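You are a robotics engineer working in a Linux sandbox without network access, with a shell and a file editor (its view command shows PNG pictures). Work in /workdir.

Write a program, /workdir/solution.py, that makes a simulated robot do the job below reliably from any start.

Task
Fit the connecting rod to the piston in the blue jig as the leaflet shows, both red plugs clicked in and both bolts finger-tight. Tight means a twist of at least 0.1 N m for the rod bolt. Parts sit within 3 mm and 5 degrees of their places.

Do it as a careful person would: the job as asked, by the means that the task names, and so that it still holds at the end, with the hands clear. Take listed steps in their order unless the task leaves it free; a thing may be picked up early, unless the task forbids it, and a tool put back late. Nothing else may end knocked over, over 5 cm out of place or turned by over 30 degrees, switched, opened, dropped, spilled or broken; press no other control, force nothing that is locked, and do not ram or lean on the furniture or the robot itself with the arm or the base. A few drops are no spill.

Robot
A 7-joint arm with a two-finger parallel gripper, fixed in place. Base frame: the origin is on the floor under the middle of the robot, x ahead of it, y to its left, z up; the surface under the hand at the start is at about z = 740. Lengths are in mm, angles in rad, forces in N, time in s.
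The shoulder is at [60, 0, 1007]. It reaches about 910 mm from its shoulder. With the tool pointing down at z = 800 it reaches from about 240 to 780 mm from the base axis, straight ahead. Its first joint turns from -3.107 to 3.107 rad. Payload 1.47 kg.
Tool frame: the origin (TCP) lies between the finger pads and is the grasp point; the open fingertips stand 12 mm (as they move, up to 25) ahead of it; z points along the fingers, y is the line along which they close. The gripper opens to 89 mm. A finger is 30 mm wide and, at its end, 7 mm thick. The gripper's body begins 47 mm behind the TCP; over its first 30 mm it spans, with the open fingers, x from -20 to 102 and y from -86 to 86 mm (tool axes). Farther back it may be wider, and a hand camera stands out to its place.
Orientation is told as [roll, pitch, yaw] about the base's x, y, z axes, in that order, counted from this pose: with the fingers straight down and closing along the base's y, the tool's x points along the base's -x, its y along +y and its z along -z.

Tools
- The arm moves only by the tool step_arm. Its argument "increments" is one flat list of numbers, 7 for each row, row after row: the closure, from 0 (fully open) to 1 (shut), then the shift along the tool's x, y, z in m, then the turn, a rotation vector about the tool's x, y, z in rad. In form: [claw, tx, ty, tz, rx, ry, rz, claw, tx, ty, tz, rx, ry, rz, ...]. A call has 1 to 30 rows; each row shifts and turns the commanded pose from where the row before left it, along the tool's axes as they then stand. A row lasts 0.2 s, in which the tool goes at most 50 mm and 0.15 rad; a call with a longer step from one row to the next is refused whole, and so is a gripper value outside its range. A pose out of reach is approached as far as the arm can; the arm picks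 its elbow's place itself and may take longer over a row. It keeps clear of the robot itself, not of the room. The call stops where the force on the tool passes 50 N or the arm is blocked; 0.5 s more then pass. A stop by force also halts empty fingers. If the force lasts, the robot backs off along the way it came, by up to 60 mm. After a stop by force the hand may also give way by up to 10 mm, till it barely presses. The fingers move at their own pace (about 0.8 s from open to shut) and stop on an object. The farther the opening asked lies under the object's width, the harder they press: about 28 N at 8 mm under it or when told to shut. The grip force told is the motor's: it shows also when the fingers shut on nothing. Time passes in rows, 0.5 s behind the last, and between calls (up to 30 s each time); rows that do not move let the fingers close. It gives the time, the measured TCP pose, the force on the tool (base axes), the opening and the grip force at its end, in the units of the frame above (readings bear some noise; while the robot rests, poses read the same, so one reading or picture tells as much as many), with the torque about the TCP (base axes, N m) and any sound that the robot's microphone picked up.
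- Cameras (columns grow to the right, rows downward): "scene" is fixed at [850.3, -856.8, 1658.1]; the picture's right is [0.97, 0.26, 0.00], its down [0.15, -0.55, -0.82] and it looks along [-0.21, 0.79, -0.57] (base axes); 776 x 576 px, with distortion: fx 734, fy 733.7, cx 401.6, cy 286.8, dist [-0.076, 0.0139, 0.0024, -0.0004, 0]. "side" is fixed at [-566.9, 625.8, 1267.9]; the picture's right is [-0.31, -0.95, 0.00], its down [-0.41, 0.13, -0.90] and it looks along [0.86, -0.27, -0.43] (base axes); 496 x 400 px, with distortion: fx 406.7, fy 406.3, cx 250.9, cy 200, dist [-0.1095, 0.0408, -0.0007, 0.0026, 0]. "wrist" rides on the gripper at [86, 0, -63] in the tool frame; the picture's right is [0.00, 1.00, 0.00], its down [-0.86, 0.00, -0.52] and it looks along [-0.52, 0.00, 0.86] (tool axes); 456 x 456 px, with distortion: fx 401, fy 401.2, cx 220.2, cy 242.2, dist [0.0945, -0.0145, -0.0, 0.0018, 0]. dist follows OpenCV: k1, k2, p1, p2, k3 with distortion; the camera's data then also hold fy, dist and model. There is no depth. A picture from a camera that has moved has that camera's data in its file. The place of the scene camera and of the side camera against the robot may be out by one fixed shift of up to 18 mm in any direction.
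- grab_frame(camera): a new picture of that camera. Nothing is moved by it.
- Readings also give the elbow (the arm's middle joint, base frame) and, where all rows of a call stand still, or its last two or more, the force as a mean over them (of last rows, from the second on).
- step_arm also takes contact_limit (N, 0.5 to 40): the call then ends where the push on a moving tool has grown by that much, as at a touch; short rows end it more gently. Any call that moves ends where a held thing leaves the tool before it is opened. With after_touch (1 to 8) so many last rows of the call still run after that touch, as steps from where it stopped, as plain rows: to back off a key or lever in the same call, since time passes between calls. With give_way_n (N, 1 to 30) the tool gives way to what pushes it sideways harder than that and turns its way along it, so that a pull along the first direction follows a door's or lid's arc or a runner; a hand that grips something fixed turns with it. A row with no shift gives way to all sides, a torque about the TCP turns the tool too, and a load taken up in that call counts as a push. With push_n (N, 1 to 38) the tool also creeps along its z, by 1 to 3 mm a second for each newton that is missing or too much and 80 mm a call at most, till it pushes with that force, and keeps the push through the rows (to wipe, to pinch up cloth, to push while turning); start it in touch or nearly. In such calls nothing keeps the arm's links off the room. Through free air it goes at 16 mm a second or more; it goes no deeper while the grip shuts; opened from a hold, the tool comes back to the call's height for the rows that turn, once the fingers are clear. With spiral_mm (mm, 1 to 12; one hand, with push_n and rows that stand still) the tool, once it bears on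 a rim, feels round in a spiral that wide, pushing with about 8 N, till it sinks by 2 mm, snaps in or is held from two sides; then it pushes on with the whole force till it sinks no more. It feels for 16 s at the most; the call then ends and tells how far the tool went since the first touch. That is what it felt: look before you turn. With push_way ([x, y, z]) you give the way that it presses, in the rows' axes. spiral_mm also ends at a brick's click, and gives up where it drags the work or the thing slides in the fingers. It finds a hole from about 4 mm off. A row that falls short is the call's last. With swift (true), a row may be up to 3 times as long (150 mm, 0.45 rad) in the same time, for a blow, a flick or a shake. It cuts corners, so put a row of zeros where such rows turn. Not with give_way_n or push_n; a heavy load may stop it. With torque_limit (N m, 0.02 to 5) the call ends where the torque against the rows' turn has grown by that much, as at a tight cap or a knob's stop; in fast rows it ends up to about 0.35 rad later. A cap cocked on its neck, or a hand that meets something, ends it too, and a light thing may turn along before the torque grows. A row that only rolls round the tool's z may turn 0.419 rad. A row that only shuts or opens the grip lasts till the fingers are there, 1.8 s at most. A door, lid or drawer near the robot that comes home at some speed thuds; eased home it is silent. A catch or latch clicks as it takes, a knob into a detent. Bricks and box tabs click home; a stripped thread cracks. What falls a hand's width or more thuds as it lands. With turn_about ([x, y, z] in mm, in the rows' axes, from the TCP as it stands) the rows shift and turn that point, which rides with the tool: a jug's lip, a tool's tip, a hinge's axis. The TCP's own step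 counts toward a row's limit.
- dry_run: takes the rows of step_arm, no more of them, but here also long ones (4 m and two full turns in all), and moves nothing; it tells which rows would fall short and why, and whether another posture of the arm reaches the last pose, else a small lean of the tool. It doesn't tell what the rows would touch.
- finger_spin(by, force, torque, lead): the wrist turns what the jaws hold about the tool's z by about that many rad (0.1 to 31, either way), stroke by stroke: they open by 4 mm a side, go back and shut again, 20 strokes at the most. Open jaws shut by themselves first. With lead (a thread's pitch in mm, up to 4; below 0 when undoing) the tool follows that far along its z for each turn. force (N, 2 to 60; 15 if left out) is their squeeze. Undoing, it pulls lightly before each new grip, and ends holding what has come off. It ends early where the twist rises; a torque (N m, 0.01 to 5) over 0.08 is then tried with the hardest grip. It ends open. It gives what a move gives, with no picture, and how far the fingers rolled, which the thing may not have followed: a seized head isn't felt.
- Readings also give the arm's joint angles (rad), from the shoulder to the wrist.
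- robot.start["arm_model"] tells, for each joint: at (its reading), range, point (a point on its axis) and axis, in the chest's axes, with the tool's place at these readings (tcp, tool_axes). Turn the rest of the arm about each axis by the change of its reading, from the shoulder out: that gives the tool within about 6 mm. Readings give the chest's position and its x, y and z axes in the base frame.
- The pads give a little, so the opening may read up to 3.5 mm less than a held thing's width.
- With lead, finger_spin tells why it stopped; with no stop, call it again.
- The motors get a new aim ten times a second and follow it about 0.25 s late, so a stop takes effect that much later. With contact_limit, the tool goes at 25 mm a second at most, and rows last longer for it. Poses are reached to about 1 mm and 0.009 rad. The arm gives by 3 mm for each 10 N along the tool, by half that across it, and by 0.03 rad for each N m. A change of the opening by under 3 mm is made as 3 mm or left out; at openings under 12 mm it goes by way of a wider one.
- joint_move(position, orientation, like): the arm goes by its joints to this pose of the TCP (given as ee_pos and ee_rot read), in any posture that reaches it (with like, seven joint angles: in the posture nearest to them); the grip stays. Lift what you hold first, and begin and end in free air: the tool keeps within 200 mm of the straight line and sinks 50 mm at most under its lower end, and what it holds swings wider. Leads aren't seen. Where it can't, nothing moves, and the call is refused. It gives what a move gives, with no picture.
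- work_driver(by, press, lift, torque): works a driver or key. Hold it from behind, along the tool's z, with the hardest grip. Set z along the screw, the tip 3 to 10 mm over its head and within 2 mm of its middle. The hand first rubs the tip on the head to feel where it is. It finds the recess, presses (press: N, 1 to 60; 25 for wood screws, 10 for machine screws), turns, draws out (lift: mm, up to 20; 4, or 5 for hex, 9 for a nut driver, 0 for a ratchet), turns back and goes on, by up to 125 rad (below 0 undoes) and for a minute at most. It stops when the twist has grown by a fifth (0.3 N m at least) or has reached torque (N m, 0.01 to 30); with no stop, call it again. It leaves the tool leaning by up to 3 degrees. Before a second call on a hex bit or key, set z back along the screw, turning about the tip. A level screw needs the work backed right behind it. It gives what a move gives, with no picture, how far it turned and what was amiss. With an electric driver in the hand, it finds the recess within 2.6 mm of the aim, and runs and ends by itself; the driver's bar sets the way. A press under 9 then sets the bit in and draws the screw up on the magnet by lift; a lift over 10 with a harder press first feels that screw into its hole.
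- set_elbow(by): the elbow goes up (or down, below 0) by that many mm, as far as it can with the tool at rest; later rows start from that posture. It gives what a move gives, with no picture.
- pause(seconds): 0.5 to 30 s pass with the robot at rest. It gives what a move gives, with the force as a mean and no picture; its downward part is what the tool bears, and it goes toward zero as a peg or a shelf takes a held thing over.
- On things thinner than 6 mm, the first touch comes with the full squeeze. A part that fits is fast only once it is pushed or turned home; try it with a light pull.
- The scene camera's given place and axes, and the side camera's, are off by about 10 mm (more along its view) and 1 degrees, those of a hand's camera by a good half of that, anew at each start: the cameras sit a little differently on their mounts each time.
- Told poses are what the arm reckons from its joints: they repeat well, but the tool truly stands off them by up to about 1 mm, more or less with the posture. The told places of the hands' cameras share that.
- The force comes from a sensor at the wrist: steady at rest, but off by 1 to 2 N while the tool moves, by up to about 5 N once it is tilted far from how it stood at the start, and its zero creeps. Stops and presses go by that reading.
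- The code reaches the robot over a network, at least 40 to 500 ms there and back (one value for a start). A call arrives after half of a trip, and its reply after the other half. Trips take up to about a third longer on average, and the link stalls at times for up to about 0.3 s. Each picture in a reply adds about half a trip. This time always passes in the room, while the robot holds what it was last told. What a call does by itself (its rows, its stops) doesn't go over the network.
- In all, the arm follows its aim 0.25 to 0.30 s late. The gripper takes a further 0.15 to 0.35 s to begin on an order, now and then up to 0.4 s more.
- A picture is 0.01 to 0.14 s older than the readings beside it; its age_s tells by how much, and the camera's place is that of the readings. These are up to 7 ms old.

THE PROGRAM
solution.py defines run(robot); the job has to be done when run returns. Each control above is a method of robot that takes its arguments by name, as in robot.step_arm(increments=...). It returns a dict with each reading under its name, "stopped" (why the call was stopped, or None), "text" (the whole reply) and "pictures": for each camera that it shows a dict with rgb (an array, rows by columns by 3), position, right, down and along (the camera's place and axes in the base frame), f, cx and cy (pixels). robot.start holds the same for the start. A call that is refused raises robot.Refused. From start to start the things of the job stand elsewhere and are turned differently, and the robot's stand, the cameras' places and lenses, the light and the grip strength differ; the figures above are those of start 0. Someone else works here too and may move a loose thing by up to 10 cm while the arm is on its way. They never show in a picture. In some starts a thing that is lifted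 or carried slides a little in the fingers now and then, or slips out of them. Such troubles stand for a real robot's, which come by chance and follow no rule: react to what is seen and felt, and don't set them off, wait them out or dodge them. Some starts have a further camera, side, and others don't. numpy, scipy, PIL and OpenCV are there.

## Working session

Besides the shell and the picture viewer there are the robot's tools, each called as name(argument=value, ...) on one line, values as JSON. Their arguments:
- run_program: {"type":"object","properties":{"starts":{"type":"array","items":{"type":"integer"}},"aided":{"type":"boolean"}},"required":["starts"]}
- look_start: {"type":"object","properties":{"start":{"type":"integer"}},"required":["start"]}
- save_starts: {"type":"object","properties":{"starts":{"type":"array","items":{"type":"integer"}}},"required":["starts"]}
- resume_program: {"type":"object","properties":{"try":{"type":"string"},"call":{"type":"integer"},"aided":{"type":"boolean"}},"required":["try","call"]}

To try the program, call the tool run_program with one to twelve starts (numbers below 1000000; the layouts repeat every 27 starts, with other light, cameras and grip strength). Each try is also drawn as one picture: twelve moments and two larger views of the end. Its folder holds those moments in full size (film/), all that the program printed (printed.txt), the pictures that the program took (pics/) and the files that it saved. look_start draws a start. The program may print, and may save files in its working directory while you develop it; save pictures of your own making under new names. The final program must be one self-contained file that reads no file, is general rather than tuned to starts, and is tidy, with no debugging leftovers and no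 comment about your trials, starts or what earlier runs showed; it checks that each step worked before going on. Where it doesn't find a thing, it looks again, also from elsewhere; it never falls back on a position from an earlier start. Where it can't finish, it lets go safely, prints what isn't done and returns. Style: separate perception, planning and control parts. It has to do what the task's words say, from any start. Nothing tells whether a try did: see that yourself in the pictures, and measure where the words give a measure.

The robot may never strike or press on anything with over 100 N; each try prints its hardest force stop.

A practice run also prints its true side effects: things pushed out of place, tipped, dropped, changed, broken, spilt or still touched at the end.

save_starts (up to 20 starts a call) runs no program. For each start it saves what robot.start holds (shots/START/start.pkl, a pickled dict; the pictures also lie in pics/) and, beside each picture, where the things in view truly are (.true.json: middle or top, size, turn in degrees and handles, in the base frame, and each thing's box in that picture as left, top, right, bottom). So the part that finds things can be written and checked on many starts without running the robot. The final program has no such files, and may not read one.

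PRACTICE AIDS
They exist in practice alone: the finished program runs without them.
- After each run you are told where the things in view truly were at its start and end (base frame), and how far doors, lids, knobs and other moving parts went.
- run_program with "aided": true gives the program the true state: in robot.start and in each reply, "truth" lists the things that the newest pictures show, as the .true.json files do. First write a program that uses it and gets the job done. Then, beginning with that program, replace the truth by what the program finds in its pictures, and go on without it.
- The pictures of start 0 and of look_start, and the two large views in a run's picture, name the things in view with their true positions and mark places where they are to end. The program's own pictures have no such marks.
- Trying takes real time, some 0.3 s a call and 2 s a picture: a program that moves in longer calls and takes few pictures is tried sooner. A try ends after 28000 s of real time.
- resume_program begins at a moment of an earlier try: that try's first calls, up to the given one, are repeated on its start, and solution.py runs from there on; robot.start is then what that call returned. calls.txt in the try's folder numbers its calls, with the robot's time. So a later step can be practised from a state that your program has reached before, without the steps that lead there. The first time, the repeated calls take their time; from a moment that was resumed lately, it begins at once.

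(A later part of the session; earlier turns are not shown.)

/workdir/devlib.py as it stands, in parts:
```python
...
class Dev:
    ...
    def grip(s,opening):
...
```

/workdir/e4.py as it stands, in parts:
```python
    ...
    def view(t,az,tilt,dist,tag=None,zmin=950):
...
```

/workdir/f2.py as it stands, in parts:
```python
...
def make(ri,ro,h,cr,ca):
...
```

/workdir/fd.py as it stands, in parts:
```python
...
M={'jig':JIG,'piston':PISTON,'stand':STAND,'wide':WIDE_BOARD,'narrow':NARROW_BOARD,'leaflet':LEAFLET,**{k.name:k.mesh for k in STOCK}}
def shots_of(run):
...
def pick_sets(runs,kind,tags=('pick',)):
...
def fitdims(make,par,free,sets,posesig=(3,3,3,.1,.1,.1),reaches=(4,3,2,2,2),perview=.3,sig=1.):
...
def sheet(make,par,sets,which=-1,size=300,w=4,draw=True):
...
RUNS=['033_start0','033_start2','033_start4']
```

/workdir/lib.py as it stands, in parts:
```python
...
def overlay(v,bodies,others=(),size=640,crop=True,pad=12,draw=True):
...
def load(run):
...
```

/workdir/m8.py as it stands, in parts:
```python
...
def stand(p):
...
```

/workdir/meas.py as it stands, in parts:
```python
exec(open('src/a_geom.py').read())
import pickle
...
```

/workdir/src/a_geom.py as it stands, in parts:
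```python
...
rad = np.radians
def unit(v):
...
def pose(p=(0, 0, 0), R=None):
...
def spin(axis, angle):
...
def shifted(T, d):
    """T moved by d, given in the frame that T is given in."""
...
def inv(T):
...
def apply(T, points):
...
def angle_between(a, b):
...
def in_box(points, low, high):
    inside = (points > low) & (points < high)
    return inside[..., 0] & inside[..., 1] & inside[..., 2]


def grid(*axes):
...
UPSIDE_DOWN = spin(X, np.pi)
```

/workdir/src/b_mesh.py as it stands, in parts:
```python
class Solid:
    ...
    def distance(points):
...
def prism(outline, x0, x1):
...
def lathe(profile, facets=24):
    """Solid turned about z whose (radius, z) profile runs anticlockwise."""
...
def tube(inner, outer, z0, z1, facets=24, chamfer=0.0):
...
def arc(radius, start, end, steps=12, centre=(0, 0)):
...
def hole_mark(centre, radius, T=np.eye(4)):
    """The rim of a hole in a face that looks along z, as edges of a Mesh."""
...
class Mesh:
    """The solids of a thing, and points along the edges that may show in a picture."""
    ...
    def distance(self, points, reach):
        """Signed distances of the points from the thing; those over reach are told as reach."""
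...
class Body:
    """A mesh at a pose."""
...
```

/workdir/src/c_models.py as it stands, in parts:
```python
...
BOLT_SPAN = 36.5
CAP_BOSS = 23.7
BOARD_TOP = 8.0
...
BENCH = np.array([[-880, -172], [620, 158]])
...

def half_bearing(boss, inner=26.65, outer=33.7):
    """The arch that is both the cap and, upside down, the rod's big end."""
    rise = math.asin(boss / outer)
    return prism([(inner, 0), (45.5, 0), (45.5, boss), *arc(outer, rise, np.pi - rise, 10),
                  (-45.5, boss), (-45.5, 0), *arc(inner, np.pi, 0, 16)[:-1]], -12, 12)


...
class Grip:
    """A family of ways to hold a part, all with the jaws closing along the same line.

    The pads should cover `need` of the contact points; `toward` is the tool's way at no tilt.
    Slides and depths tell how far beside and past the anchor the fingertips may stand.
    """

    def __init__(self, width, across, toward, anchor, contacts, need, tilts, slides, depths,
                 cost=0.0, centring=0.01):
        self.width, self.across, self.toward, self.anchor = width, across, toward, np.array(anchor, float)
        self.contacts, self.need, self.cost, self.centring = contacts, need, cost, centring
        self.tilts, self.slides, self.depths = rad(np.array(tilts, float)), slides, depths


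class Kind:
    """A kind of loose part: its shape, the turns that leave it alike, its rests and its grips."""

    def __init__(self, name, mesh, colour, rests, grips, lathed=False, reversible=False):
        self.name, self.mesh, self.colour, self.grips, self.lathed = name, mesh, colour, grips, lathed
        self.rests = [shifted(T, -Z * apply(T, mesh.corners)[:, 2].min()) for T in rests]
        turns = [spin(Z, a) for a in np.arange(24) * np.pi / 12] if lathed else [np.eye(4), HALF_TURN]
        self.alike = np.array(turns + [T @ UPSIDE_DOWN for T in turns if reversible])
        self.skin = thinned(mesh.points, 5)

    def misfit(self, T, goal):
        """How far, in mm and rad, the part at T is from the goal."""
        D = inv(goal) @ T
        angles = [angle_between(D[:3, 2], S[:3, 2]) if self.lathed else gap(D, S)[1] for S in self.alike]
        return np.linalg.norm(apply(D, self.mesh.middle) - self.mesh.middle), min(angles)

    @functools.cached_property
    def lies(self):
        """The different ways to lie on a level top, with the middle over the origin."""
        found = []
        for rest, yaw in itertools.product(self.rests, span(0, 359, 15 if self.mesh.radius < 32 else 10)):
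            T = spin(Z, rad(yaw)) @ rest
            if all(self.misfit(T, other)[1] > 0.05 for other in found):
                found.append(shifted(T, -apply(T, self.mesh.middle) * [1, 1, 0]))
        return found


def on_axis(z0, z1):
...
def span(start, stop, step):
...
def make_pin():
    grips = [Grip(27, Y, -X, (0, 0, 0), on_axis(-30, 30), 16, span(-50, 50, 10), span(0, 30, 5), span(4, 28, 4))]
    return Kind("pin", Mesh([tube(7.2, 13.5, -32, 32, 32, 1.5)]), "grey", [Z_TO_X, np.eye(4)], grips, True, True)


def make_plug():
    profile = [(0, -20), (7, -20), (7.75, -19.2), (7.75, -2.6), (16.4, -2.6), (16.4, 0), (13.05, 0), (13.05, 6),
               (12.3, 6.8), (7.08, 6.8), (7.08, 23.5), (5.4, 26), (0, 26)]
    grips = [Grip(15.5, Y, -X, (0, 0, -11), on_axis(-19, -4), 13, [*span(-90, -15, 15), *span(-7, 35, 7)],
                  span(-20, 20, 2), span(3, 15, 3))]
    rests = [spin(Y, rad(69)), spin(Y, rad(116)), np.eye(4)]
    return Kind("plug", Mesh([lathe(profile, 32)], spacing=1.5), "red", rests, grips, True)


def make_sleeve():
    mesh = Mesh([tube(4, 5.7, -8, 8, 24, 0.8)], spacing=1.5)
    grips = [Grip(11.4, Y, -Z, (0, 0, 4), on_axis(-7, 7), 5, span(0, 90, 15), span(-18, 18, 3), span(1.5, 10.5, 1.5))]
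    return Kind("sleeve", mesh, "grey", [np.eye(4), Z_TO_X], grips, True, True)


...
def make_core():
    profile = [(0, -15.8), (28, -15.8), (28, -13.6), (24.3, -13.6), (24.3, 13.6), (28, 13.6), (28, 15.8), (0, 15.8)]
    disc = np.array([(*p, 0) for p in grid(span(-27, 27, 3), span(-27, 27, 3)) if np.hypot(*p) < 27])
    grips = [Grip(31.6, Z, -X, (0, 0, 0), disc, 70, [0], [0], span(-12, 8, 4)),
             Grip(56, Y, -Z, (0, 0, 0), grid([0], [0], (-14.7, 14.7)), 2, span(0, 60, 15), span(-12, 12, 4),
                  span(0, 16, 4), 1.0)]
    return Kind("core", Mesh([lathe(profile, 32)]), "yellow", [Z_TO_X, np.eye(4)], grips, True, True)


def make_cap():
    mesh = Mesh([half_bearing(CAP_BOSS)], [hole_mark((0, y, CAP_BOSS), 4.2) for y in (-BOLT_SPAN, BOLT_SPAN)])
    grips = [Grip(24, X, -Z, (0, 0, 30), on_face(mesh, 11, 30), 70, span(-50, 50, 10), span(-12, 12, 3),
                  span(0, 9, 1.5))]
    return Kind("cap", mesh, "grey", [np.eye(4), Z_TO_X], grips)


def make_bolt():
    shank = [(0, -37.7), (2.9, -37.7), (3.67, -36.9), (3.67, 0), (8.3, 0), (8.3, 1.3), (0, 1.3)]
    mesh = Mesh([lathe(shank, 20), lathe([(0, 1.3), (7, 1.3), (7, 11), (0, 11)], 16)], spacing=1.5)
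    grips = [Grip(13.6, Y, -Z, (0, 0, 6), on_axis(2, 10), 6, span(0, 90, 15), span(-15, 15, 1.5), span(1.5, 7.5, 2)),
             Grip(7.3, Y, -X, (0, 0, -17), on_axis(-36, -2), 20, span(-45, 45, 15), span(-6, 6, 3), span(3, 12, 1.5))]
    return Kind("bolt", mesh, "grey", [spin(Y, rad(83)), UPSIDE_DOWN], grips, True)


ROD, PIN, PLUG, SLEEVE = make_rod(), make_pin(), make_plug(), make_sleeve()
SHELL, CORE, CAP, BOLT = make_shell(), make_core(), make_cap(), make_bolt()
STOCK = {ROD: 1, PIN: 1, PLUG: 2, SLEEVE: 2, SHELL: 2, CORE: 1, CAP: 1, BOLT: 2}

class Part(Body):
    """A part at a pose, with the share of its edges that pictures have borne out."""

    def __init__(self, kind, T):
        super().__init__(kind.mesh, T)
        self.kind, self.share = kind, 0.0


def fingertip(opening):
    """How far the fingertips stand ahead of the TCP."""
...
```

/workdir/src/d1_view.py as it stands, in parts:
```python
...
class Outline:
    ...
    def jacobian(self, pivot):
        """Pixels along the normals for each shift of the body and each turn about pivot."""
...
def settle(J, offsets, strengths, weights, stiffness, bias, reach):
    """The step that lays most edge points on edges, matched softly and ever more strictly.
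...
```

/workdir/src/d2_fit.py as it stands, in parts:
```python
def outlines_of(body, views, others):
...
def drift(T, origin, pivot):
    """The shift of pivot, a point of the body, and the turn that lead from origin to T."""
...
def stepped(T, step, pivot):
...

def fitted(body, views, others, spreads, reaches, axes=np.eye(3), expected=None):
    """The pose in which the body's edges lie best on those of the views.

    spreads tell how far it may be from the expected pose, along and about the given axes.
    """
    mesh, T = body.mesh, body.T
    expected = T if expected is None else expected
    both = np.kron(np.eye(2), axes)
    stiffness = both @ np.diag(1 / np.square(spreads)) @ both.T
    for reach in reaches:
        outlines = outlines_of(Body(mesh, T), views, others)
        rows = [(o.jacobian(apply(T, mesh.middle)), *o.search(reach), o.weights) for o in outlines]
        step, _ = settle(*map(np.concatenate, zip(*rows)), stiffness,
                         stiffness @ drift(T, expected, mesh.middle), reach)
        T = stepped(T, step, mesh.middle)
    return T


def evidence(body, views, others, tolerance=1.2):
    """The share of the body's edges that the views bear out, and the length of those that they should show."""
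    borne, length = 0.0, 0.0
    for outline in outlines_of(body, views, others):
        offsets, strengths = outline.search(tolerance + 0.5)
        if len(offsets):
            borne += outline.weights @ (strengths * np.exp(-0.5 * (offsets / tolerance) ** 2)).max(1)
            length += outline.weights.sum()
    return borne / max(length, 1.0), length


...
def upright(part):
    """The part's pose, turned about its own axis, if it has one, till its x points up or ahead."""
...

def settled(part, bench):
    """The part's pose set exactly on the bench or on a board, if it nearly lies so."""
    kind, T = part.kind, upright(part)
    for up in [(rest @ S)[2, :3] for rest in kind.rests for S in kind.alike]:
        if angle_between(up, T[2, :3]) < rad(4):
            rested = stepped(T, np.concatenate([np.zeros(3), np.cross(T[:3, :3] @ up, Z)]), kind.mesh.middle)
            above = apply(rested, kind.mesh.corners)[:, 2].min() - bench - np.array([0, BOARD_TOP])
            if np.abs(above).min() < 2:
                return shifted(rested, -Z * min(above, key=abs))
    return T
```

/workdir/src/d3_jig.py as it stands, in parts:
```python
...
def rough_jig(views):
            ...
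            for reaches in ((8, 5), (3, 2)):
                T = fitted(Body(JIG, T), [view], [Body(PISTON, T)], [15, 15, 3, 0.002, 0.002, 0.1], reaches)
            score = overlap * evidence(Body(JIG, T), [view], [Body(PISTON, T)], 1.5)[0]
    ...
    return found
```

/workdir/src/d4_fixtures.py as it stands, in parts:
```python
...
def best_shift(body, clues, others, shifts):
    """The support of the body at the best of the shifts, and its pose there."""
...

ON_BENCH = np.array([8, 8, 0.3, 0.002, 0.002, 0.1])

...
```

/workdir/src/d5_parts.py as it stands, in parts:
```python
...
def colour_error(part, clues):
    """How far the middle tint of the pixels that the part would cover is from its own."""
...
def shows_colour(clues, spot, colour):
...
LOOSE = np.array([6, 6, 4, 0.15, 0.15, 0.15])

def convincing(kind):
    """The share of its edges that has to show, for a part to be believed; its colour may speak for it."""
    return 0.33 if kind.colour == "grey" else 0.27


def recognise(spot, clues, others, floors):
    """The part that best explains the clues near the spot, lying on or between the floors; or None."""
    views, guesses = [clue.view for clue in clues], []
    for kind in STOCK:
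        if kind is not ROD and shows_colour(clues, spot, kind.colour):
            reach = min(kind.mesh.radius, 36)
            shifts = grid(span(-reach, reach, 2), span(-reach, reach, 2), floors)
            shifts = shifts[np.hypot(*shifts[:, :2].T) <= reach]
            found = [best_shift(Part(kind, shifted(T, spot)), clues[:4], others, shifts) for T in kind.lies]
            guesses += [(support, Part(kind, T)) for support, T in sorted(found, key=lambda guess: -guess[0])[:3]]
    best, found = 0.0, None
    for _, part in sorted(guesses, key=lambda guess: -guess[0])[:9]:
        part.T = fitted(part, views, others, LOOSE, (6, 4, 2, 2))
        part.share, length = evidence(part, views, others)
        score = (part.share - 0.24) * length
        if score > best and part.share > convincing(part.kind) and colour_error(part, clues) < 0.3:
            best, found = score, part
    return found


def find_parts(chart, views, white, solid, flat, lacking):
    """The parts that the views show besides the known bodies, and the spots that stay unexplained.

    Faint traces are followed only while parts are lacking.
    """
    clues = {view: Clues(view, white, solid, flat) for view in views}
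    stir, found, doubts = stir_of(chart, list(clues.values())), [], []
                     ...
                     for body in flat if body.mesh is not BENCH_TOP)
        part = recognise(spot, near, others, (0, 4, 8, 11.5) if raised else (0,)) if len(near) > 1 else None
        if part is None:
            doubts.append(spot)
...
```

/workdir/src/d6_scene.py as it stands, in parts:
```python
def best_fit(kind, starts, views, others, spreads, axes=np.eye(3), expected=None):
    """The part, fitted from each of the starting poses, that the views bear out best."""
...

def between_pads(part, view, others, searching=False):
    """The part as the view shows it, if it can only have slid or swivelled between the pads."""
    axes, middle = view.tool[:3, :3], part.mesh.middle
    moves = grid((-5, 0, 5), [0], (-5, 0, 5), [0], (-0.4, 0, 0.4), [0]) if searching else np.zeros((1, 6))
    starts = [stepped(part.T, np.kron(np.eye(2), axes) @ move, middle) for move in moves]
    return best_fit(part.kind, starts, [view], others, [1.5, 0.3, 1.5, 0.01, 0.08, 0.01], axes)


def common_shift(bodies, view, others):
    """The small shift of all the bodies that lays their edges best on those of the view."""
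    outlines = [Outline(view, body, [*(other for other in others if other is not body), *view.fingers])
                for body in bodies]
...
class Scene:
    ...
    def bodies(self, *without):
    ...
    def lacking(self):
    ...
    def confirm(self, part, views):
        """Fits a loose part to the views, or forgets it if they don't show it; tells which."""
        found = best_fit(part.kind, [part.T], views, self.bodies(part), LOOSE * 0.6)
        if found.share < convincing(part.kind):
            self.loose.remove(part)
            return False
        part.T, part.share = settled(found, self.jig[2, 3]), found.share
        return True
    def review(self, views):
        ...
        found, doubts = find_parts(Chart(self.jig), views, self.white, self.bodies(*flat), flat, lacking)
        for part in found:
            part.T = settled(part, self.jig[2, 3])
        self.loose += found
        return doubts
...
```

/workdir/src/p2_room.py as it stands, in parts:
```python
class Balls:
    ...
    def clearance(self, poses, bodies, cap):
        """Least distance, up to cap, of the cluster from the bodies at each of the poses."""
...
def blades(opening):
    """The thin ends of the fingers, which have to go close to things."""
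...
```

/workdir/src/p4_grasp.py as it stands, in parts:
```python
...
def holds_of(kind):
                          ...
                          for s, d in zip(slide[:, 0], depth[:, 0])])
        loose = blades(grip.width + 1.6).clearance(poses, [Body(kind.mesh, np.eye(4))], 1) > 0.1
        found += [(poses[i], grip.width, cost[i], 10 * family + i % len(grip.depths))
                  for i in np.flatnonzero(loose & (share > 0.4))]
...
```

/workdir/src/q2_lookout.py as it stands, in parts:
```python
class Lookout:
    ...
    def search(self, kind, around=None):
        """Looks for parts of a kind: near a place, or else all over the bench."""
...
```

```bash
cd /workdir && cat > f3.py <<'EOF'
exec(open('/workdir/fd.py').read())
for run in RUNS:
    d,V=shots_of(run); seen={}
    for v in V:
        for t in v.truth or []:
            c=apply(inv(d['jig']),t['centre']) if 'centre' in t else None
            if run==RUNS[0]: seen[t['name']]=t['size']
            if t['name']=='bearing shell' and c[2]>150 and 'check' in v.tag and v.n%2: print(run,v.n,c.round(1),t['tilt'],t['yaw'],t['foot_top_z'])
    if seen: print(seen)
for k in STOCK: print(k.name,k.mesh.high-k.mesh.low)
EOF
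OMP_NUM_THREADS=1 python f3.py
```

```text
033_start0 95 [  0.8   0.5 182.9] 3 135.0 [908.0, 937.0]
033_start0 99 [  0.8   0.5 182.9] 3 135.0 [909.0, 937.0]
033_start0 107 [  0.8   0.5 182.9] 3 135.0 [908.0, 937.0]
033_start0 119 [  0.8   0.5 182.9] 4 135.0 [908.0, 937.0]
033_start0 119 [  2.2  -0.9 208.9] 176 135.0 [934.0, 963.0]
{'connecting rod': [24.0, 91.0, 154.0], 'rod bearing cap': [24.0, 91.0, 34.0], 'bare piston': [86.0, 86.0, 76.0], 'gudgeon pin': [64.0, 27.0, 27.0], 'bearing shell': [24.0, 53.0, 26.0], 'yellow transit core': [32.0, 56.0, 56.0], 'dowel sleeve': [12.0, 11.0, 16.0], 'red pin plug': [32.0, 32.0, 46.0], 'rod bolt': [17.0, 17.0, 49.0], 'wide parts board': [170.0, 240.0, 38.0], 'orange rod stand': [90.0, 140.0, 153.0], 'narrow parts board': [90.0, 240.0, 26.0], 'rod leaflet': [420.0, 193.0, 265.0]}
033_start2 103 [  1.1  -0.5 182.8] 0 -90.0 [910.0, 936.0]
033_start2 103 [  0.1   0.5 208.8] 180 -90.0 [936.0, 962.0]
033_start2 111 [  1.1  -0.5 182.8] 0 -90.0 [910.0, 936.0]
033_start2 111 [  0.1  -0.5 208.8] 180 -90.0 [936.0, 962.0]
033_start2 119 [  1.1  -0.5 182.8] 1 -90.0 [910.0, 936.0]
033_start2 119 [ -0.9  -0.5 208.8] 179 -90.0 [936.0, 962.0]
033_start2 127 [  1.1  -0.5 182.8] 1 -90.0 [910.0, 936.0]
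033_start2 127 [ -0.9  -0.5 208.8] 179 -90.0 [936.0, 962.0]
033_start2 129 [  1.1  -0.5 182.8] 1 -90.0 [909.0, 936.0]
033_start2 129 [  0.1  -0.5 208.8] 179 -91.0 [935.0, 962.0]
033_start2 157 [  1.1  -0.5 182.8] 1 -91.0 [909.0, 936.0]
033_start2 157 [  0.1  -0.5 208.8] 179 -91.0 [935.0, 962.0]
033_start2 161 [  1.1  -0.5 182.8] 1 -91.0 [909.0, 936.0]
033_start2 161 [  0.1  -0.5 208.8] 179 -91.0 [935.0, 962.0]
033_start4 103 [  0.8   2.1 182.6] 5 90.0 [908.0, 938.0]
033_start4 105 [  0.8   1.1 182.6] 3 90.0 [909.0, 937.0]
033_start4 121 [  0.8   1.1 182.6] 2 90.0 [909.0, 937.0]
033_start4 129 [  1.8   1.1 182.6] 3 90.0 [909.0, 937.0]
033_start4 129 [  2.7   0.1 208.6] 177 -90.0 [935.0, 963.0]
033_start4 137 [  1.8   1.1 182.6] 1 90.0 [909.0, 936.0]
033_start4 137 [  2.7   0.1 208.6] 179 -90.0 [935.0, 962.0]
033_start4 157 [  1.8   1.1 182.6] 1 90.0 [909.0, 936.0]
033_start4 157 [  2.7   0.1 208.6] 179 -90.0 [935.0, 962.0]
033_start4 159 [  2.8   1.1 182.6] 3 90.0 [909.0, 937.0]
033_start4 159 [  2.7   0.1 208.6] 177 -90.0 [935.0, 963.0]
033_start4 181 [  1.8   1.1 182.6] 2 90.0 [909.0, 937.0]
033_start4 181 [  2.7   0.1 208.6] 178 -90.0 [935.0, 963.0]
033_start4 185 [  2.8   2.1 182.6] 4 89.0 [908.0, 938.0]
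033_start4 185 [  2.7   0.1 208.6] 176 -91.0 [934.0, 964.0]
rod [ 24.   91.  153.5]
pin [27. 27. 64.]
plug [32.8 32.8 46. ]
sleeve [11.4 11.4 16. ]
shell [23.7 52.8 26.4]
core [56.  56.  31.6]
cap [24.  91.  33.7]
bolt [16.6 16.6 48.7]
```

```bash
cd /workdir && cat > f4.py <<'EOF'
exec(open('/workdir/fd.py').read())
ims=[]
for run,ns in (('033_start4',(164,165,158,159,183,153)),('033_start2',(115,116,123,124,128,155))):
    d,V=shots_of(run)
    for n in ns:
        v=V[n]; B=v.B+([Body(M[v.load[0]],v.tool@inv(v.load[1]))] if v.load else [])
        b=min([b for b in B if b.mesh is M['bolt']],key=lambda b:np.linalg.norm(b.middle-v.position))
        im=overlay(v,[b],[x for x in B if x is not b]+v.fingers,size=330,pad=20,draw=True); cv2.putText(im,v.tag,(4,14),0,.45,(0,255,255),1); ims.append(im)
cv2.imwrite('v/a.png',np.vstack([np.hstack(ims[i:i+4]) for i in range(0,12,4)]))
EOF
OMP_NUM_THREADS=1 python f4.py
```

```text
(no output)
```

View /workdir/v/a.png

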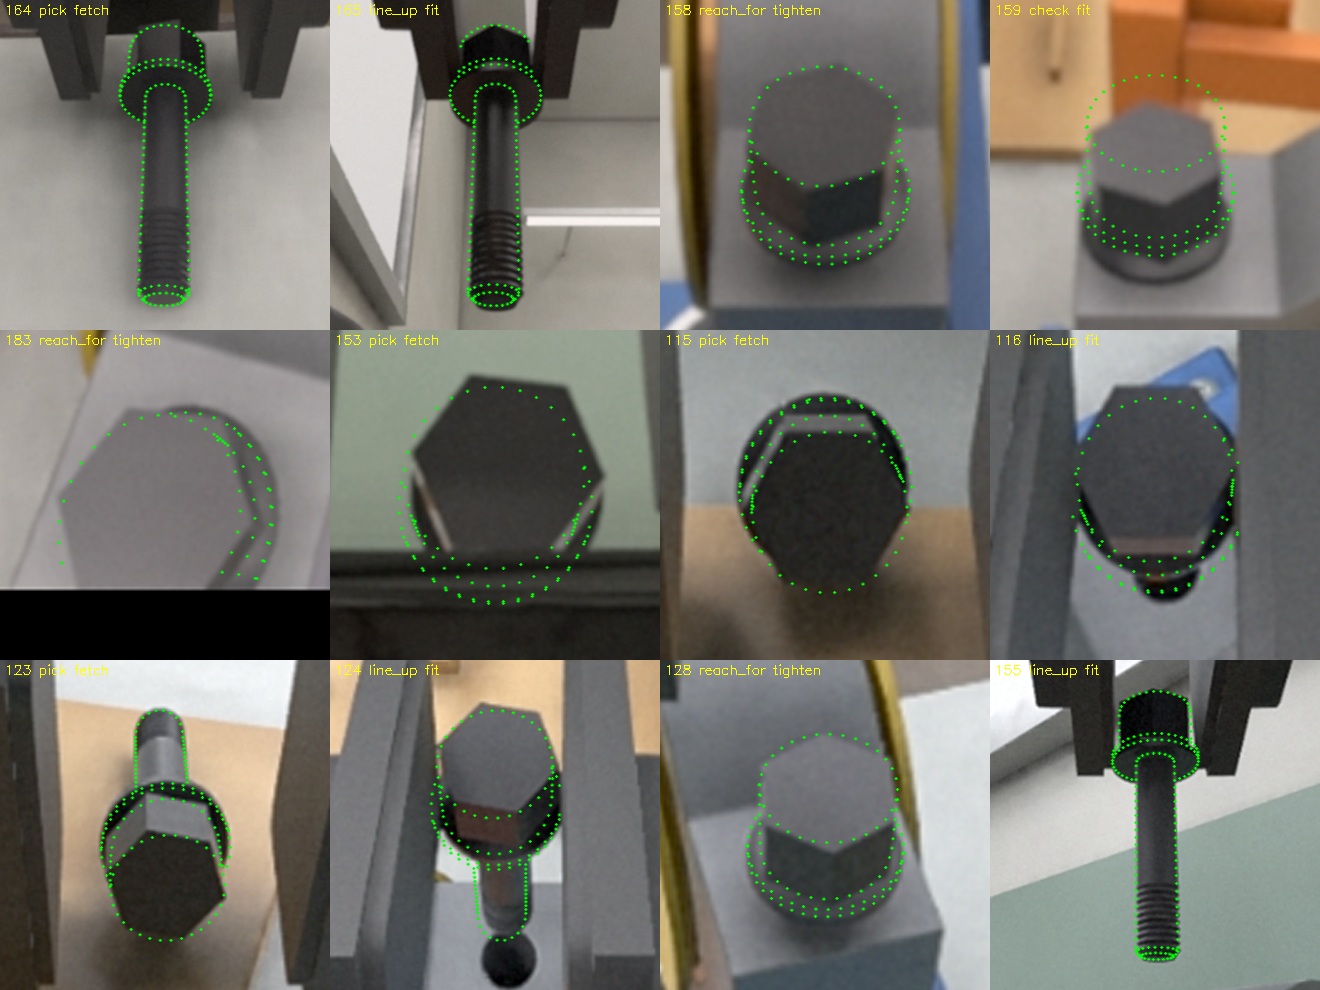

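```bash
cd /workdir && cat > f5.py <<'EOF'
exec(open('/workdir/fd.py').read())
out=[]
def go(kind,make,p,free,pre=None,n=4):
    S=pick_sets(RUNS,kind)
    if pre:
        for s in S: s[0]=pre(make(p),s)
    print(kind,len(S)); p=fitdims(make,p,free,S)
    R=[]
    for T,V,O,run,J in S:
        m=make(p); T2=fitted(Body(m,T),V,O,[2,2,2,.002,.002,.002],(2,2)); ax=V[-1].tool[:3,:3]; T3=fitted(Body(m,T2),V[-1:],O,[1.5,.3,1.5,.01,.08,.01],(4,2,2),ax); d=drift(T3,T2,m.middle)
        R.append([d[:3]@unit(T2[:3,3]-V[-1].position),57.3*d[3:]@ax[:,1],apply(T,m.corners)[:,2].min()-J[2,3]])
    print(np.array(R).T); out.append(sheet(make,p,(S*3)[:n],size=300))
def bolt(p):
    shank=[(0,-p['l']),(p['r']-p['c'],-p['l']),(p['r'],p['c']-p['l']),(p['r'],0),(p['f'],0),(p['f'],p['t']),(0,p['t'])]
    return Mesh([lathe(shank,20),lathe([(0,p['t']),(p['hex'],p['t']),(p['hex'],p['h']),(0,p['h'])],6)],spacing=1.5)
def roll(m,s):
    c=[fitted(Body(m,s[0]@spin(Z,rad(a))),s[1],s[2],LOOSE*.5,(4,2,2)) for a in(0,15,30,45)]
    return max(c,key=lambda T:evidence(Body(m,T),s[1],s[2])[0])
go('bolt',bolt,dict(l=38,r=3.8,c=.8,f=8.4,t=1.5,hex=7.5,h=11),['l','r','f','t','hex','h'],roll)
go('pin',lambda p:Mesh([tube(p['i'],p['o'],-p['h'],p['h'],32,p['c'])]),dict(i=7.2,o=13.5,h=32,c=1.5),['i','o','h','c'])
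go('plug',lambda p:Mesh([lathe([(0,-p['s']),(p['r']-.75,-p['s']),(p['r'],.8-p['s']),(p['r'],-p['t']),(p['f'],-p['t']),(p['f'],0),(p['b'],0),(p['b'],p['bl']),(p['b']-.75,p['bl']+.8),(p['n'],p['bl']+.8),(p['n'],p['l']-2.5),(p['n']-1.7,p['l']),(0,p['l'])],32)],spacing=1.5),dict(s=20,r=7.75,t=2.6,f=16.4,b=13.05,bl=6,n=7.08,l=26),['s','r','t','f','b','bl','n','l'])
go('core',lambda p:Mesh([lathe([(0,-p['h']),(p['R'],-p['h']),(p['R'],-p['w']),(p['r'],-p['w']),(p['r'],p['w']),(p['R'],p['w']),(p['R'],p['h']),(0,p['h'])],32)]),dict(h=15.8,R=28,w=13.6,r=24.3),['h','R','w','r'])
cv2.imwrite('v/a.png',np.vstack(out))
go('shell',lambda p:Mesh([prism(arc(p['o'],0,np.pi,16)+arc(p['i'],np.pi,0,16),-p['w'],p['w'])]),dict(o=26.4,i=24.4,w=11.85),['o','i','w'])
go('cap',lambda p:Mesh([half_bearing(p['b'],p['i'],p['o'])],[hole_mark((0,y*p['s'],p['b']),p['h']) for y in(-1,1)]),dict(b=23.7,i=26.65,o=33.7,s=36.5,h=4.2),['b','i','o','s','h'])
EOF
OMP_NUM_THREADS=1 python f5.py
```

```text
bolt 10
score 0.538 l=36.95(0.04) r=3.60(0.01) f=8.27(0.01) t=1.54(0.02) hex=7.46(0.01) h=12.03(0.02) perview [0.17 0.2  0.14]
[[-0.96 -0.39 -1.39 -0.8   1.26 -0.13 -0.2  -0.52 -1.01 -0.7 ]
 [-0.08 -0.13  0.45  0.73 -1.59  1.43  0.19  0.53  0.63  0.61]
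 [ 0.22  8.32  0.67  0.31 -0.17  0.66  0.56  0.69  0.43  0.39]]
pin 3
score 0.566 i=7.52(0.02) o=13.74(0.02) h=32.05(0.04) c=1.46(0.01) perview [0.15 0.13 0.14]
[[-0.52 -0.38  0.54]
 [ 0.02  0.17  0.7 ]
 [ 8.2   7.87  7.95]]
plug 6
score 0.445 s=20.01(0.03) r=7.76(0.01) t=2.60(0.02) f=16.46(0.02) b=12.82(0.02) bl=6.05(0.02) n=7.19(0.01) l=25.91(0.03) perview [0.08 0.19 0.11]
[[-0.67  0.4  -0.79 -0.31  0.11  0.47]
 [ 0.13  0.59  0.23 -0.01 -0.04  0.97]
 [10.69 10.63 10.67 10.78 11.09 10.78]]
core 3
score 0.478 h=16.02(0.02) R=27.94(0.04) w=14.47(0.02) r=24.12(0.03) perview [0.24 0.32 0.3 ]
[[-0.42 -0.4  -0.03]
 [-3.93  0.25  1.45]
 [-4.85  0.4   0.91]]
shell 9
score 0.680 o=26.32(0.02) i=24.45(0.02) w=11.82(0.01) perview [0.13 0.18 0.16]
[[-0.5  -0.25 -0.34 -0.34 -0.52  0.03 -0.05  0.03 -0.29]
 [ 0.24  0.13  0.36  0.34 -0.06  0.06  0.13  0.07  0.53]
 [ 0.09 -0.06  0.29 -0.23  0.11 -0.08 -0.06  0.14  0.29]]
cap 2
score 0.577 b=24.08(0.10) i=26.94(0.09) o=34.12(0.07) s=36.69(0.02) h=4.41(0.01) perview [0.1  0.2  0.31]
[[ 0.81 -0.3 ]
 [-0.58  0.12]
 [-1.46  0.1 ]]
```

View /workdir/v/a.png

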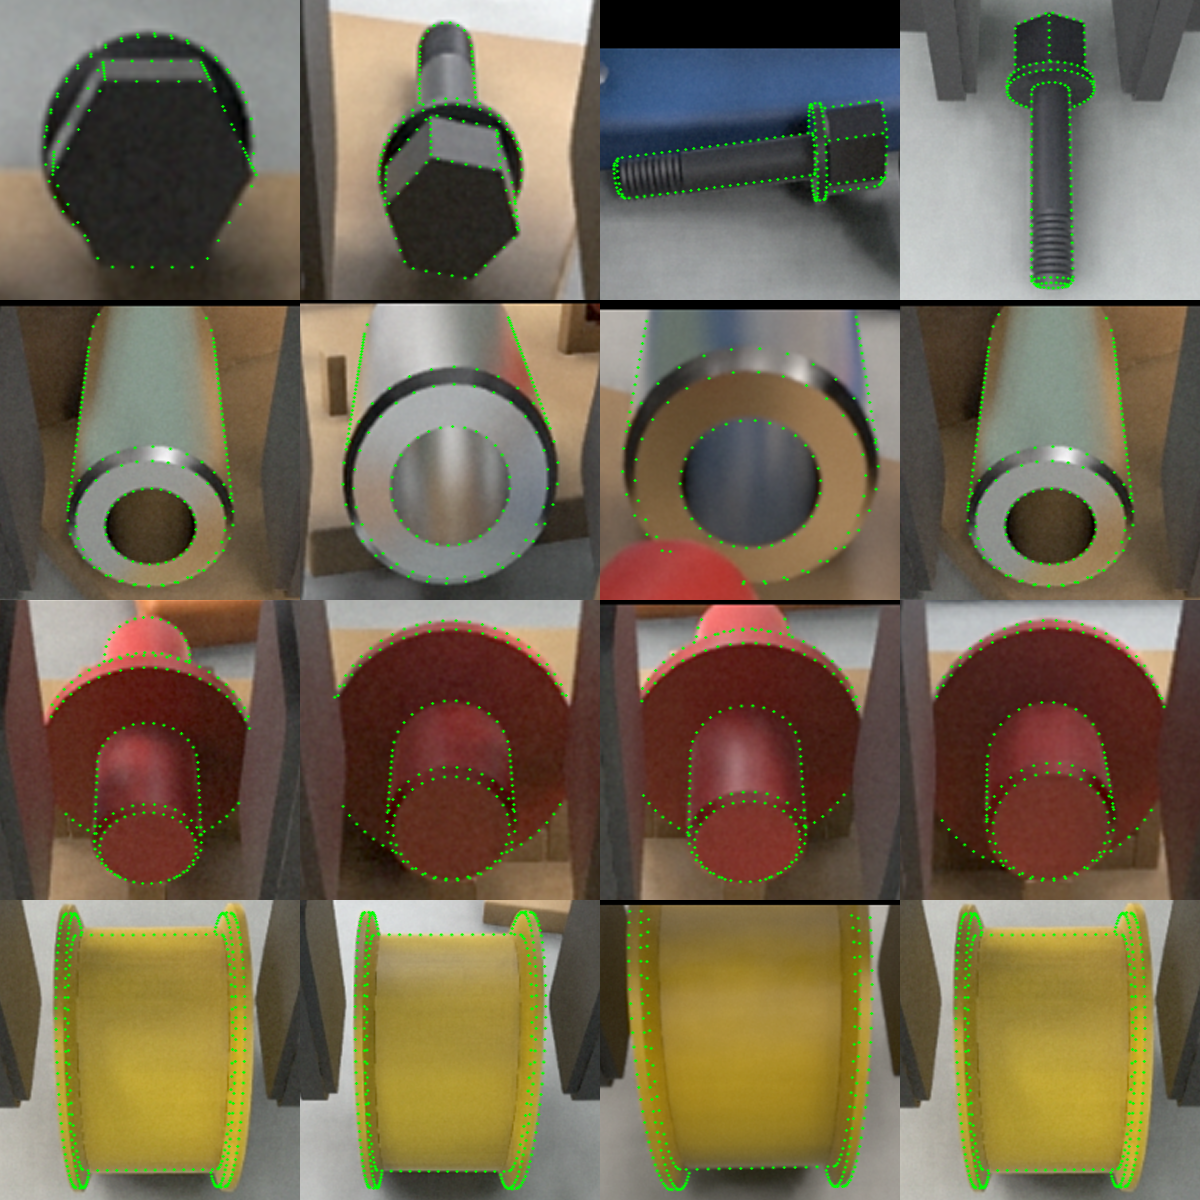

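```bash
cd /workdir && cp -r src old/src_033 && python - <<'EOF'
import re
def sub(f,a,b,n=1):
    s=open(f).read(); assert a in s,(f,a); open(f,'w').write(s.replace(a,b) if n==0 else s.replace(a,b,n))
f='src/c_models.py'
sub(f,'CAP_BOSS = 23.7','CAP_BOSS = 23.9')
sub(f,'def half_bearing(boss, inner=26.65, outer=33.7):','def half_bearing(boss, inner=26.7, outer=33.9):')
sub(f,'''    Slides and depths tell how far beside and past the anchor the fingertips may stand.
    """

    def __init__(self, width, across, toward, anchor, contacts, need, tilts, slides, depths,
                 cost=0.0, centring=0.01):''','''    Slides and depths tell how far beside and past the anchor the fingertips may stand, and
    `margin` how far they have to keep off the part's wider pieces.
    """

    def __init__(self, width, across, toward, anchor, contacts, need, tilts, slides, depths,
                 cost=0.0, centring=0.01, margin=0.0):''')
sub(f,'''self.contacts, self.need, self.cost, self.centring = contacts, need, cost, centring''','''self.contacts, self.need, self.cost, self.centring, self.margin = contacts, need, cost, centring, margin''')
sub(f,'''    """A kind of loose part: its shape, the turns that leave it alike, its rests and its grips."""

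    def __init__(self, name, mesh, colour, rests, grips, lathed=False, reversible=False):
        self.name, self.mesh, self.colour, self.grips, self.lathed = name, mesh, colour, grips, lathed
''','''    """A kind of loose part: its shape, the turns that leave it alike, its rests and its grips.

    A lathed part may be turned about its z at will; `rolls` are those of such turns that look different.
    """

    def __init__(self, name, mesh, colour, rests, grips, lathed=False, reversible=False, rolls=(0,)):
        self.name, self.mesh, self.colour, self.grips, self.lathed = name, mesh, colour, grips, lathed
        self.rolls = [spin(Z, rad(roll)) for roll in rolls]
''')
sub(f,'Grip(27, Y, -X, (0, 0, 0), on_axis(-30, 30)','Grip(27.4, Y, -X, (0, 0, 0), on_axis(-30, 30)')
sub(f,'tube(7.2, 13.5, -32, 32, 32, 1.5)','tube(7.5, 13.72, -32, 32, 32, 1.45)')
sub(f,'''(16.4, -2.6), (16.4, 0), (13.05, 0), (13.05, 6),
               (12.3, 6.8), (7.08, 6.8), (7.08, 23.5), (5.4, 26), (0, 26)]''','''(16.45, -2.6), (16.45, 0), (12.85, 0), (12.85, 6),
               (12.1, 6.8), (7.2, 6.8), (7.2, 23.5), (5.5, 26), (0, 26)]''')
sub(f,'tube(4, 5.7, -8, 8, 24, 0.8)','tube(4.25, 6, -8, 8, 24, 0.6)')
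sub(f,'Grip(11.4, Y, -Z','Grip(12, Y, -Z')
sub(f,'''[(0, -15.8), (28, -15.8), (28, -13.6), (24.3, -13.6), (24.3, 13.6), (28, 13.6), (28, 15.8), (0, 15.8)]''','''[(0, -16), (28, -16), (28, -13.7), (24.15, -13.7), (24.15, 13.7), (28, 13.7), (28, 16), (0, 16)]''')
sub(f,'Grip(31.6, Z, -X','Grip(32, Z, -X')
sub(f,'CAP_BOSS), 4.2)','CAP_BOSS), 4.4)')
s=open(f).read(); i=s.index('def make_bolt'); j=s.index('ROD, PIN, PLUG')
s=s[:i]+'''def make_bolt():
    shank = [(0, -37), (2.8, -37), (3.6, -36.2), (3.6, 0), (8.3, 0), (8.3, 1.5), (0, 1.5)]
    mesh = Mesh([lathe(shank, 20), lathe([(0, 1.5), (7.5, 1.5), (7.5, 12), (0, 12)], 6)], spacing=1.5)
    grips = [Grip(13.6, Y, -Z, (0, 0, 7.5), on_axis(3, 11), 6, span(0, 75, 15), span(-15, 15, 1.5), span(1.5, 7.5, 2),
                  margin=1.3),
             Grip(7.3, Y, -X, (0, 0, -17), on_axis(-36, -2), 20, span(-45, 45, 15), span(-6, 6, 3), span(3, 12, 1.5),
                  margin=1.3)]
    return Kind("bolt", mesh, "grey", [spin(Y, rad(82.6)), UPSIDE_DOWN], grips, True, rolls=(0, 20, 40))


'''+s[j:]
s=s.replace('span(0, 75, 15), span(-15, 15, 1.5)','span(0, 90, 15), span(-18, 18, 1.5)')
s=s.replace('''    """A part at a pose, with the share of its edges that pictures have borne out."""

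    def __init__(self, kind, T):
        super().__init__(kind.mesh, T)
        self.kind, self.share = kind, 0.0''','''    """A part at a pose, with the share of its edges that pictures have borne out, and whether it lies on a top."""

    def __init__(self, kind, T, share=0.0, lying=False):
        super().__init__(kind.mesh, T)
        self.kind, self.share, self.lying = kind, share, lying''')
open(f,'w').write(s)

f='src/p4_grasp.py'
sub(f,'''        loose = blades(grip.width + 1.6).clearance(poses, [Body(kind.mesh, np.eye(4))], 1) > 0.1
''','''        loose = np.all([blades(grip.width + 1.8).clearance(poses @ pose(grip.margin * by), [Body(kind.mesh, np.eye(4))], 1) > 0.1
                        for by in ((X, -X, Z) if grip.margin else [Z])], axis=0)
''')

f='src/d2_fit.py'
s=open(f).read(); i=s.index('def fitted'); j=s.index('def evidence')
s=s[:i]+'''def spread(sigmas, axes=np.eye(3)):
    """The covariance of a pose that may be shifted along and turned about the axes by about that much."""
    both = np.kron(np.eye(2), axes)
    return both @ np.diag(np.square(sigmas)) @ both.T


def fitted(body, views, others, freedom, reaches, pivot=None):
    """The pose in which the body's edges lie best on those of the views.

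    freedom is the covariance of the given pose, taken at the pivot, a point in the body's frame.
    """
    T, stiffness = body.T, np.linalg.inv(freedom)
    pivot = body.mesh.middle if pivot is None else pivot
    for reach in reaches:
        outlines = outlines_of(Body(body.mesh, T), views, others)
        rows = [(o.jacobian(apply(T, pivot)), *o.search(reach), o.weights) for o in outlines]
        step, _ = settle(*map(np.concatenate, zip(*rows)), stiffness, stiffness @ drift(T, body.T, pivot), reach)
        T = stepped(T, step, pivot)
    return T


'''+s[j:]
i=s.index('def settled')
s=s[:i]+'''def best_fit(kind, starts, views, others, freedom, reaches=(10, 5, 3, 2), pivot=None):
    """The part, fitted from each of the starting poses, that the views bear out best."""
    parts = []
    for start, roll in itertools.product(starts, kind.rolls):
        own = freedom
        if kind.lathed:
            along = np.outer(*[np.concatenate([np.zeros(3), start[:3, 2]])] * 2)
            own = (np.eye(6) - along) @ freedom @ (np.eye(6) - along) + along * (0.1 if len(kind.rolls) > 1 else 1e-8)
        part = Part(kind, fitted(Part(kind, start @ roll), views, others, own, reaches, pivot))
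        part.share, part.length = evidence(part, views, others)
        parts.append(part)
    return max(parts, key=lambda part: part.share)


LOOSE = spread([5, 5, 3, 0.12, 0.12, 0.12])
ON_TOP = spread([5, 5, 0.05, 3e-4, 3e-4, 0.1])


def laid_down(part, bench, slant, slack):
    """The part's pose when set exactly on the bench or on a board, or None if it does not nearly lie so."""
    kind, T = part.kind, upright(part)
    up = min(((rest @ S)[2, :3] for rest in kind.rests for S in kind.alike), key=lambda up: angle_between(up, T[2, :3]))
    rested = stepped(part.T, np.concatenate([np.zeros(3), np.cross(T[:3, :3] @ up, Z)]), kind.mesh.middle)
    above = min(apply(rested, kind.mesh.corners)[:, 2].min() - bench - np.array([0, BOARD_TOP]), key=abs)
    return shifted(rested, -Z * above) if angle_between(up, T[2, :3]) < slant and abs(above) < slack else None


def measured(part, views, others, bench, reaches=(8, 5, 3, 2)):
    """The part as the views show it: lying on a top, unless they clearly speak against that."""
    free = best_fit(part.kind, [part.T], views, others, LOOSE, reaches)
    starts = [T for T in (laid_down(free, bench, rad(20), 3.5), part.T if part.lying else None) if T is not None]
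    if not starts:
        return free
    lying = best_fit(part.kind, starts, views, others, ON_TOP, (5, 3, 2))
    lying.lying = True
    return lying if lying.share > 0.86 * free.share else free
'''
open(f,'w').write(s)
sub('src/c_models.py','self.kind, self.share, self.lying = kind, share, lying','self.kind, self.share, self.lying, self.length = kind, share, lying, 0.0')
sub('src/d3_jig.py','[15, 15, 3, 0.002, 0.002, 0.1]','spread([15, 15, 3, 0.002, 0.002, 0.1])')
f='src/d4_fixtures.py'
sub(f,'ON_BENCH = np.array([8, 8, 0.3, 0.002, 0.002, 0.1])','ON_BENCH = spread([8, 8, 0.3, 0.002, 0.002, 0.1])')

f='src/d5_parts.py'
s=open(f).read(); i=s.index('LOOSE = '); 
s=s[:i]+'''def convincing(kind):
    """The share of its edges that has to show, for a part to be believed; its colour may speak for it."""
    return 0.33 if kind.colour == "grey" else 0.27


def credible(part, others, jig, lacking):
    """Whether a part that has just been found is likely to be real: the odder it lies, the better it has to show."""
    skin = apply(part.T, part.kind.skin)
    sunk = min(body.mesh.distance(apply(inv(body.T), skin), 5).min() for body in others)
    odd = not part.lying and part.kind.colour not in ("red", "yellow")
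    return (-2.5 < sunk < 3 and in_box(apply(inv(jig), part.middle)[:2], *BENCH)
            and part.share > convincing(part.kind) + 0.1 * odd + 0.1 * (lacking[part.kind] <= 0))


def recognise(spot, clues, others, floors, jig, lacking):
    """The part that best explains the clues near the spot, lying on or between the floors; or None."""
    views, guesses = [clue.view for clue in clues], []
    for kind in STOCK:
        if kind is not ROD and shows_colour(clues, spot, kind.colour):
            reach = min(kind.mesh.radius, 36)
            shifts = grid(span(-reach, reach, 2), span(-reach, reach, 2), floors)
            shifts = shifts[np.hypot(*shifts[:, :2].T) <= reach]
            found = [best_shift(Part(kind, shifted(T, spot)), clues[:4], others, shifts) for T in kind.lies]
            guesses += [(support, Part(kind, T)) for support, T in sorted(found, key=lambda guess: -guess[0])[:3]]
    parts = [measured(part, views, others, jig[2, 3], (6, 4, 2, 2))
             for _, part in sorted(guesses, key=lambda guess: -guess[0])[:9]]
    parts = [part for part in parts if credible(part, others, jig, lacking) and colour_error(part, clues) < 0.3]
    return max(parts, key=lambda part: (part.share - 0.24) * part.length, default=None)


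'''+s[s.index('def find_parts'):]
s=s.replace('''        part = recognise(spot, near, others, (0, 4, 8, 11.5) if raised else (0,)) if len(near) > 1 else None
''','''        floors = (0, 4, 8, 11.5) if raised else (0,)
        part = recognise(spot, near, others, floors, chart.jig, lacking) if len(near) > 1 else None
''')
open(f,'w').write(s)
sub('src/a_geom.py','''    inside = (points > low) & (points < high)
    return inside[..., 0] & inside[..., 1] & inside[..., 2]''','''    inside = (points > low) & (points < high)
    return inside[..., 0] & inside[..., 1] & inside[..., -1]''')

f='src/d6_scene.py'
s=open(f).read(); i=s.index('def common_shift')
s='''def between_pads(part, view, others, searching=False):
    """The part as the view shows it, if it can only have slid or swivelled between the pads."""
    axes, in_hand = view.tool[:3, :3], apply(inv(view.tool) @ part.T, part.mesh.points)
    beyond = np.hypot(np.maximum(np.abs(in_hand[:, 0]) - 14, 0), np.maximum(in_hand[:, 2] - fingertip(view.opening) + 1, 0))
    pivot = np.average(part.mesh.points, axis=0, weights=np.exp(-beyond))
    moves = grid((-5, 0, 5), [0], (-5, 0, 5), [0], (-0.4, 0, 0.4), [0]) if searching else np.zeros((1, 6))
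    starts = [stepped(part.T, np.kron(np.eye(2), axes) @ move, pivot) for move in moves]
    return best_fit(part.kind, starts, [view], others, spread([0.6, 0.3, 0.6, 0.004, 0.04, 0.004], axes), pivot=pivot)


'''+s[i:]
s=s.replace('''        found = best_fit(part.kind, [part.T], views, self.bodies(part), LOOSE * 0.6)
''','''        found = measured(part, views, self.bodies(part), self.jig[2, 3])
''').replace("part.T, part.share = settled(found, self.jig[2, 3]), found.share","part.T, part.share, part.lying = found.T, found.share, found.lying")
s=s.replace('''        for part in found:
            part.T = settled(part, self.jig[2, 3])
''','')
open(f,'w').write(s)
EOF
grep -n "settled\|LOOSE\|best_fit\|fitted(" src/*.py lib.py t16.py | cut -c1-170; cat t16.py
```

```text
src/d2_fit.py:21:def fitted(body, views, others, freedom, reaches, pivot=None):
src/d2_fit.py:75:def best_fit(kind, starts, views, others, freedom, reaches=(10, 5, 3, 2), pivot=None):
src/d2_fit.py:83:        part = Part(kind, fitted(Part(kind, start @ roll), views, others, own, reaches, pivot))
src/d2_fit.py:89:LOOSE = spread([5, 5, 3, 0.12, 0.12, 0.12])
src/d2_fit.py:104:    free = best_fit(part.kind, [part.T], views, others, LOOSE, reaches)
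src/d2_fit.py:108:    lying = best_fit(part.kind, starts, views, others, ON_TOP, (5, 3, 2))
src/d3_jig.py:44:                T = fitted(Body(JIG, T), [view], [Body(PISTON, T)], spread([15, 15, 3, 0.002, 0.002, 0.1]), reaches)
src/d4_fixtures.py:115:    bodies = [Body(mesh, fitted(Body(mesh, T), views, others, ON_BENCH, (8, 4, 2, 2))) for _, T in guesses[:4]]
src/d6_scene.py:8:    return best_fit(part.kind, starts, [view], others, spread([0.6, 0.3, 0.6, 0.004, 0.04, 0.004], axes), pivot=pivot)
src/q3_handler.py:47:        share, length = evidence(best_fit(part.kind, [part.T], views[-1:], scene.bodies(part), LOOSE * 0.3),
src/q3_handler.py:56:        part.T = fitted(part, [*views, view, view], scene.bodies(part), [1, 1, 1, 0.02, 0.02, 0.02], (4, 2))
src/q3_handler.py:137:        part.T, part.share = settled(part, self.scene.jig[2, 3]), 1.0
src/q4_job.py:116:        found = best_fit(seat.kind, starts, views, scene.bodies(part), [2, 2, 3, 0.1, 0.1, 0.1])
lib.py:37:    for p in parts: p.T=settled(p,J[2,3])
exec(open('/workdir/lib.py').read())
NAMES={ROD:'connecting rod',CAP:'rod bearing cap',PIN:'gudgeon pin',SHELL:'bearing shell',CORE:'yellow transit core',SLEEVE:'dowel sleeve',PLUG:'red pin plug',BOLT:'rod bolt'}
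for r in sys.argv[1:]:
    d,V=load(r); J=d['jig']; t=time.time(); w,F=find_fixtures(J,V); st=int(r.split('start')[1])%27
    th=d.get('truth') or (json.load(open(f'shots/{st}/pics/000_scene.true.json'))['things'] if st not in(2,7,10,12,16,17,21) else [])
    if len(F)<4: print(r,'FIXTURES',list(F))
    rod=Part(ROD,F['stand'].T@pose([0,0,STAND_HEIGHT]))
    solid=[Body(PISTON,J),rod]+[b for n,b in F.items() if n=='leaflet']; flat=[Body(JIG,J),Body(BENCH_TOP,J),*[b for n,b in F.items() if n!='leaflet']]
    P,doubts=find_parts(Chart(J),V,w,solid,flat,{k:n for k,n in STOCK.items() if k is not ROD}); out=[]
    for p in P:
        e=[np.linalg.norm(p.middle-t['centre']) for t in th if t['name']==NAMES[p.kind]]
        out.append('%s %.2f/%.2f/%.2f%s'%(p.kind.name,*p.info[1:],'' if not e or min(e)<2.5 else ' ERR%.0f'%min(e)))
    lack=collections.Counter(STOCK)-collections.Counter([ROD]+[p.kind for p in P])
    print(r,'%.0fs'%(time.time()-t),'jig %.2f'%evidence(Body(JIG,J),V,solid)[0],'LACK %s'%[k.name for k in lack] if lack else '',len(P),' '.join(o for o,p in zip(out,P) if 'ERR' in o or p.info[1]<.43 or p.info[2]>.17 or p.info[3]<.5),flush=True)
    pickle.dump((J,{n:b.T for n,b in F.items()},[(p.kind.name,p.T) for p in P]),open(f'v/scene_{st}.pkl','wb'))
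```

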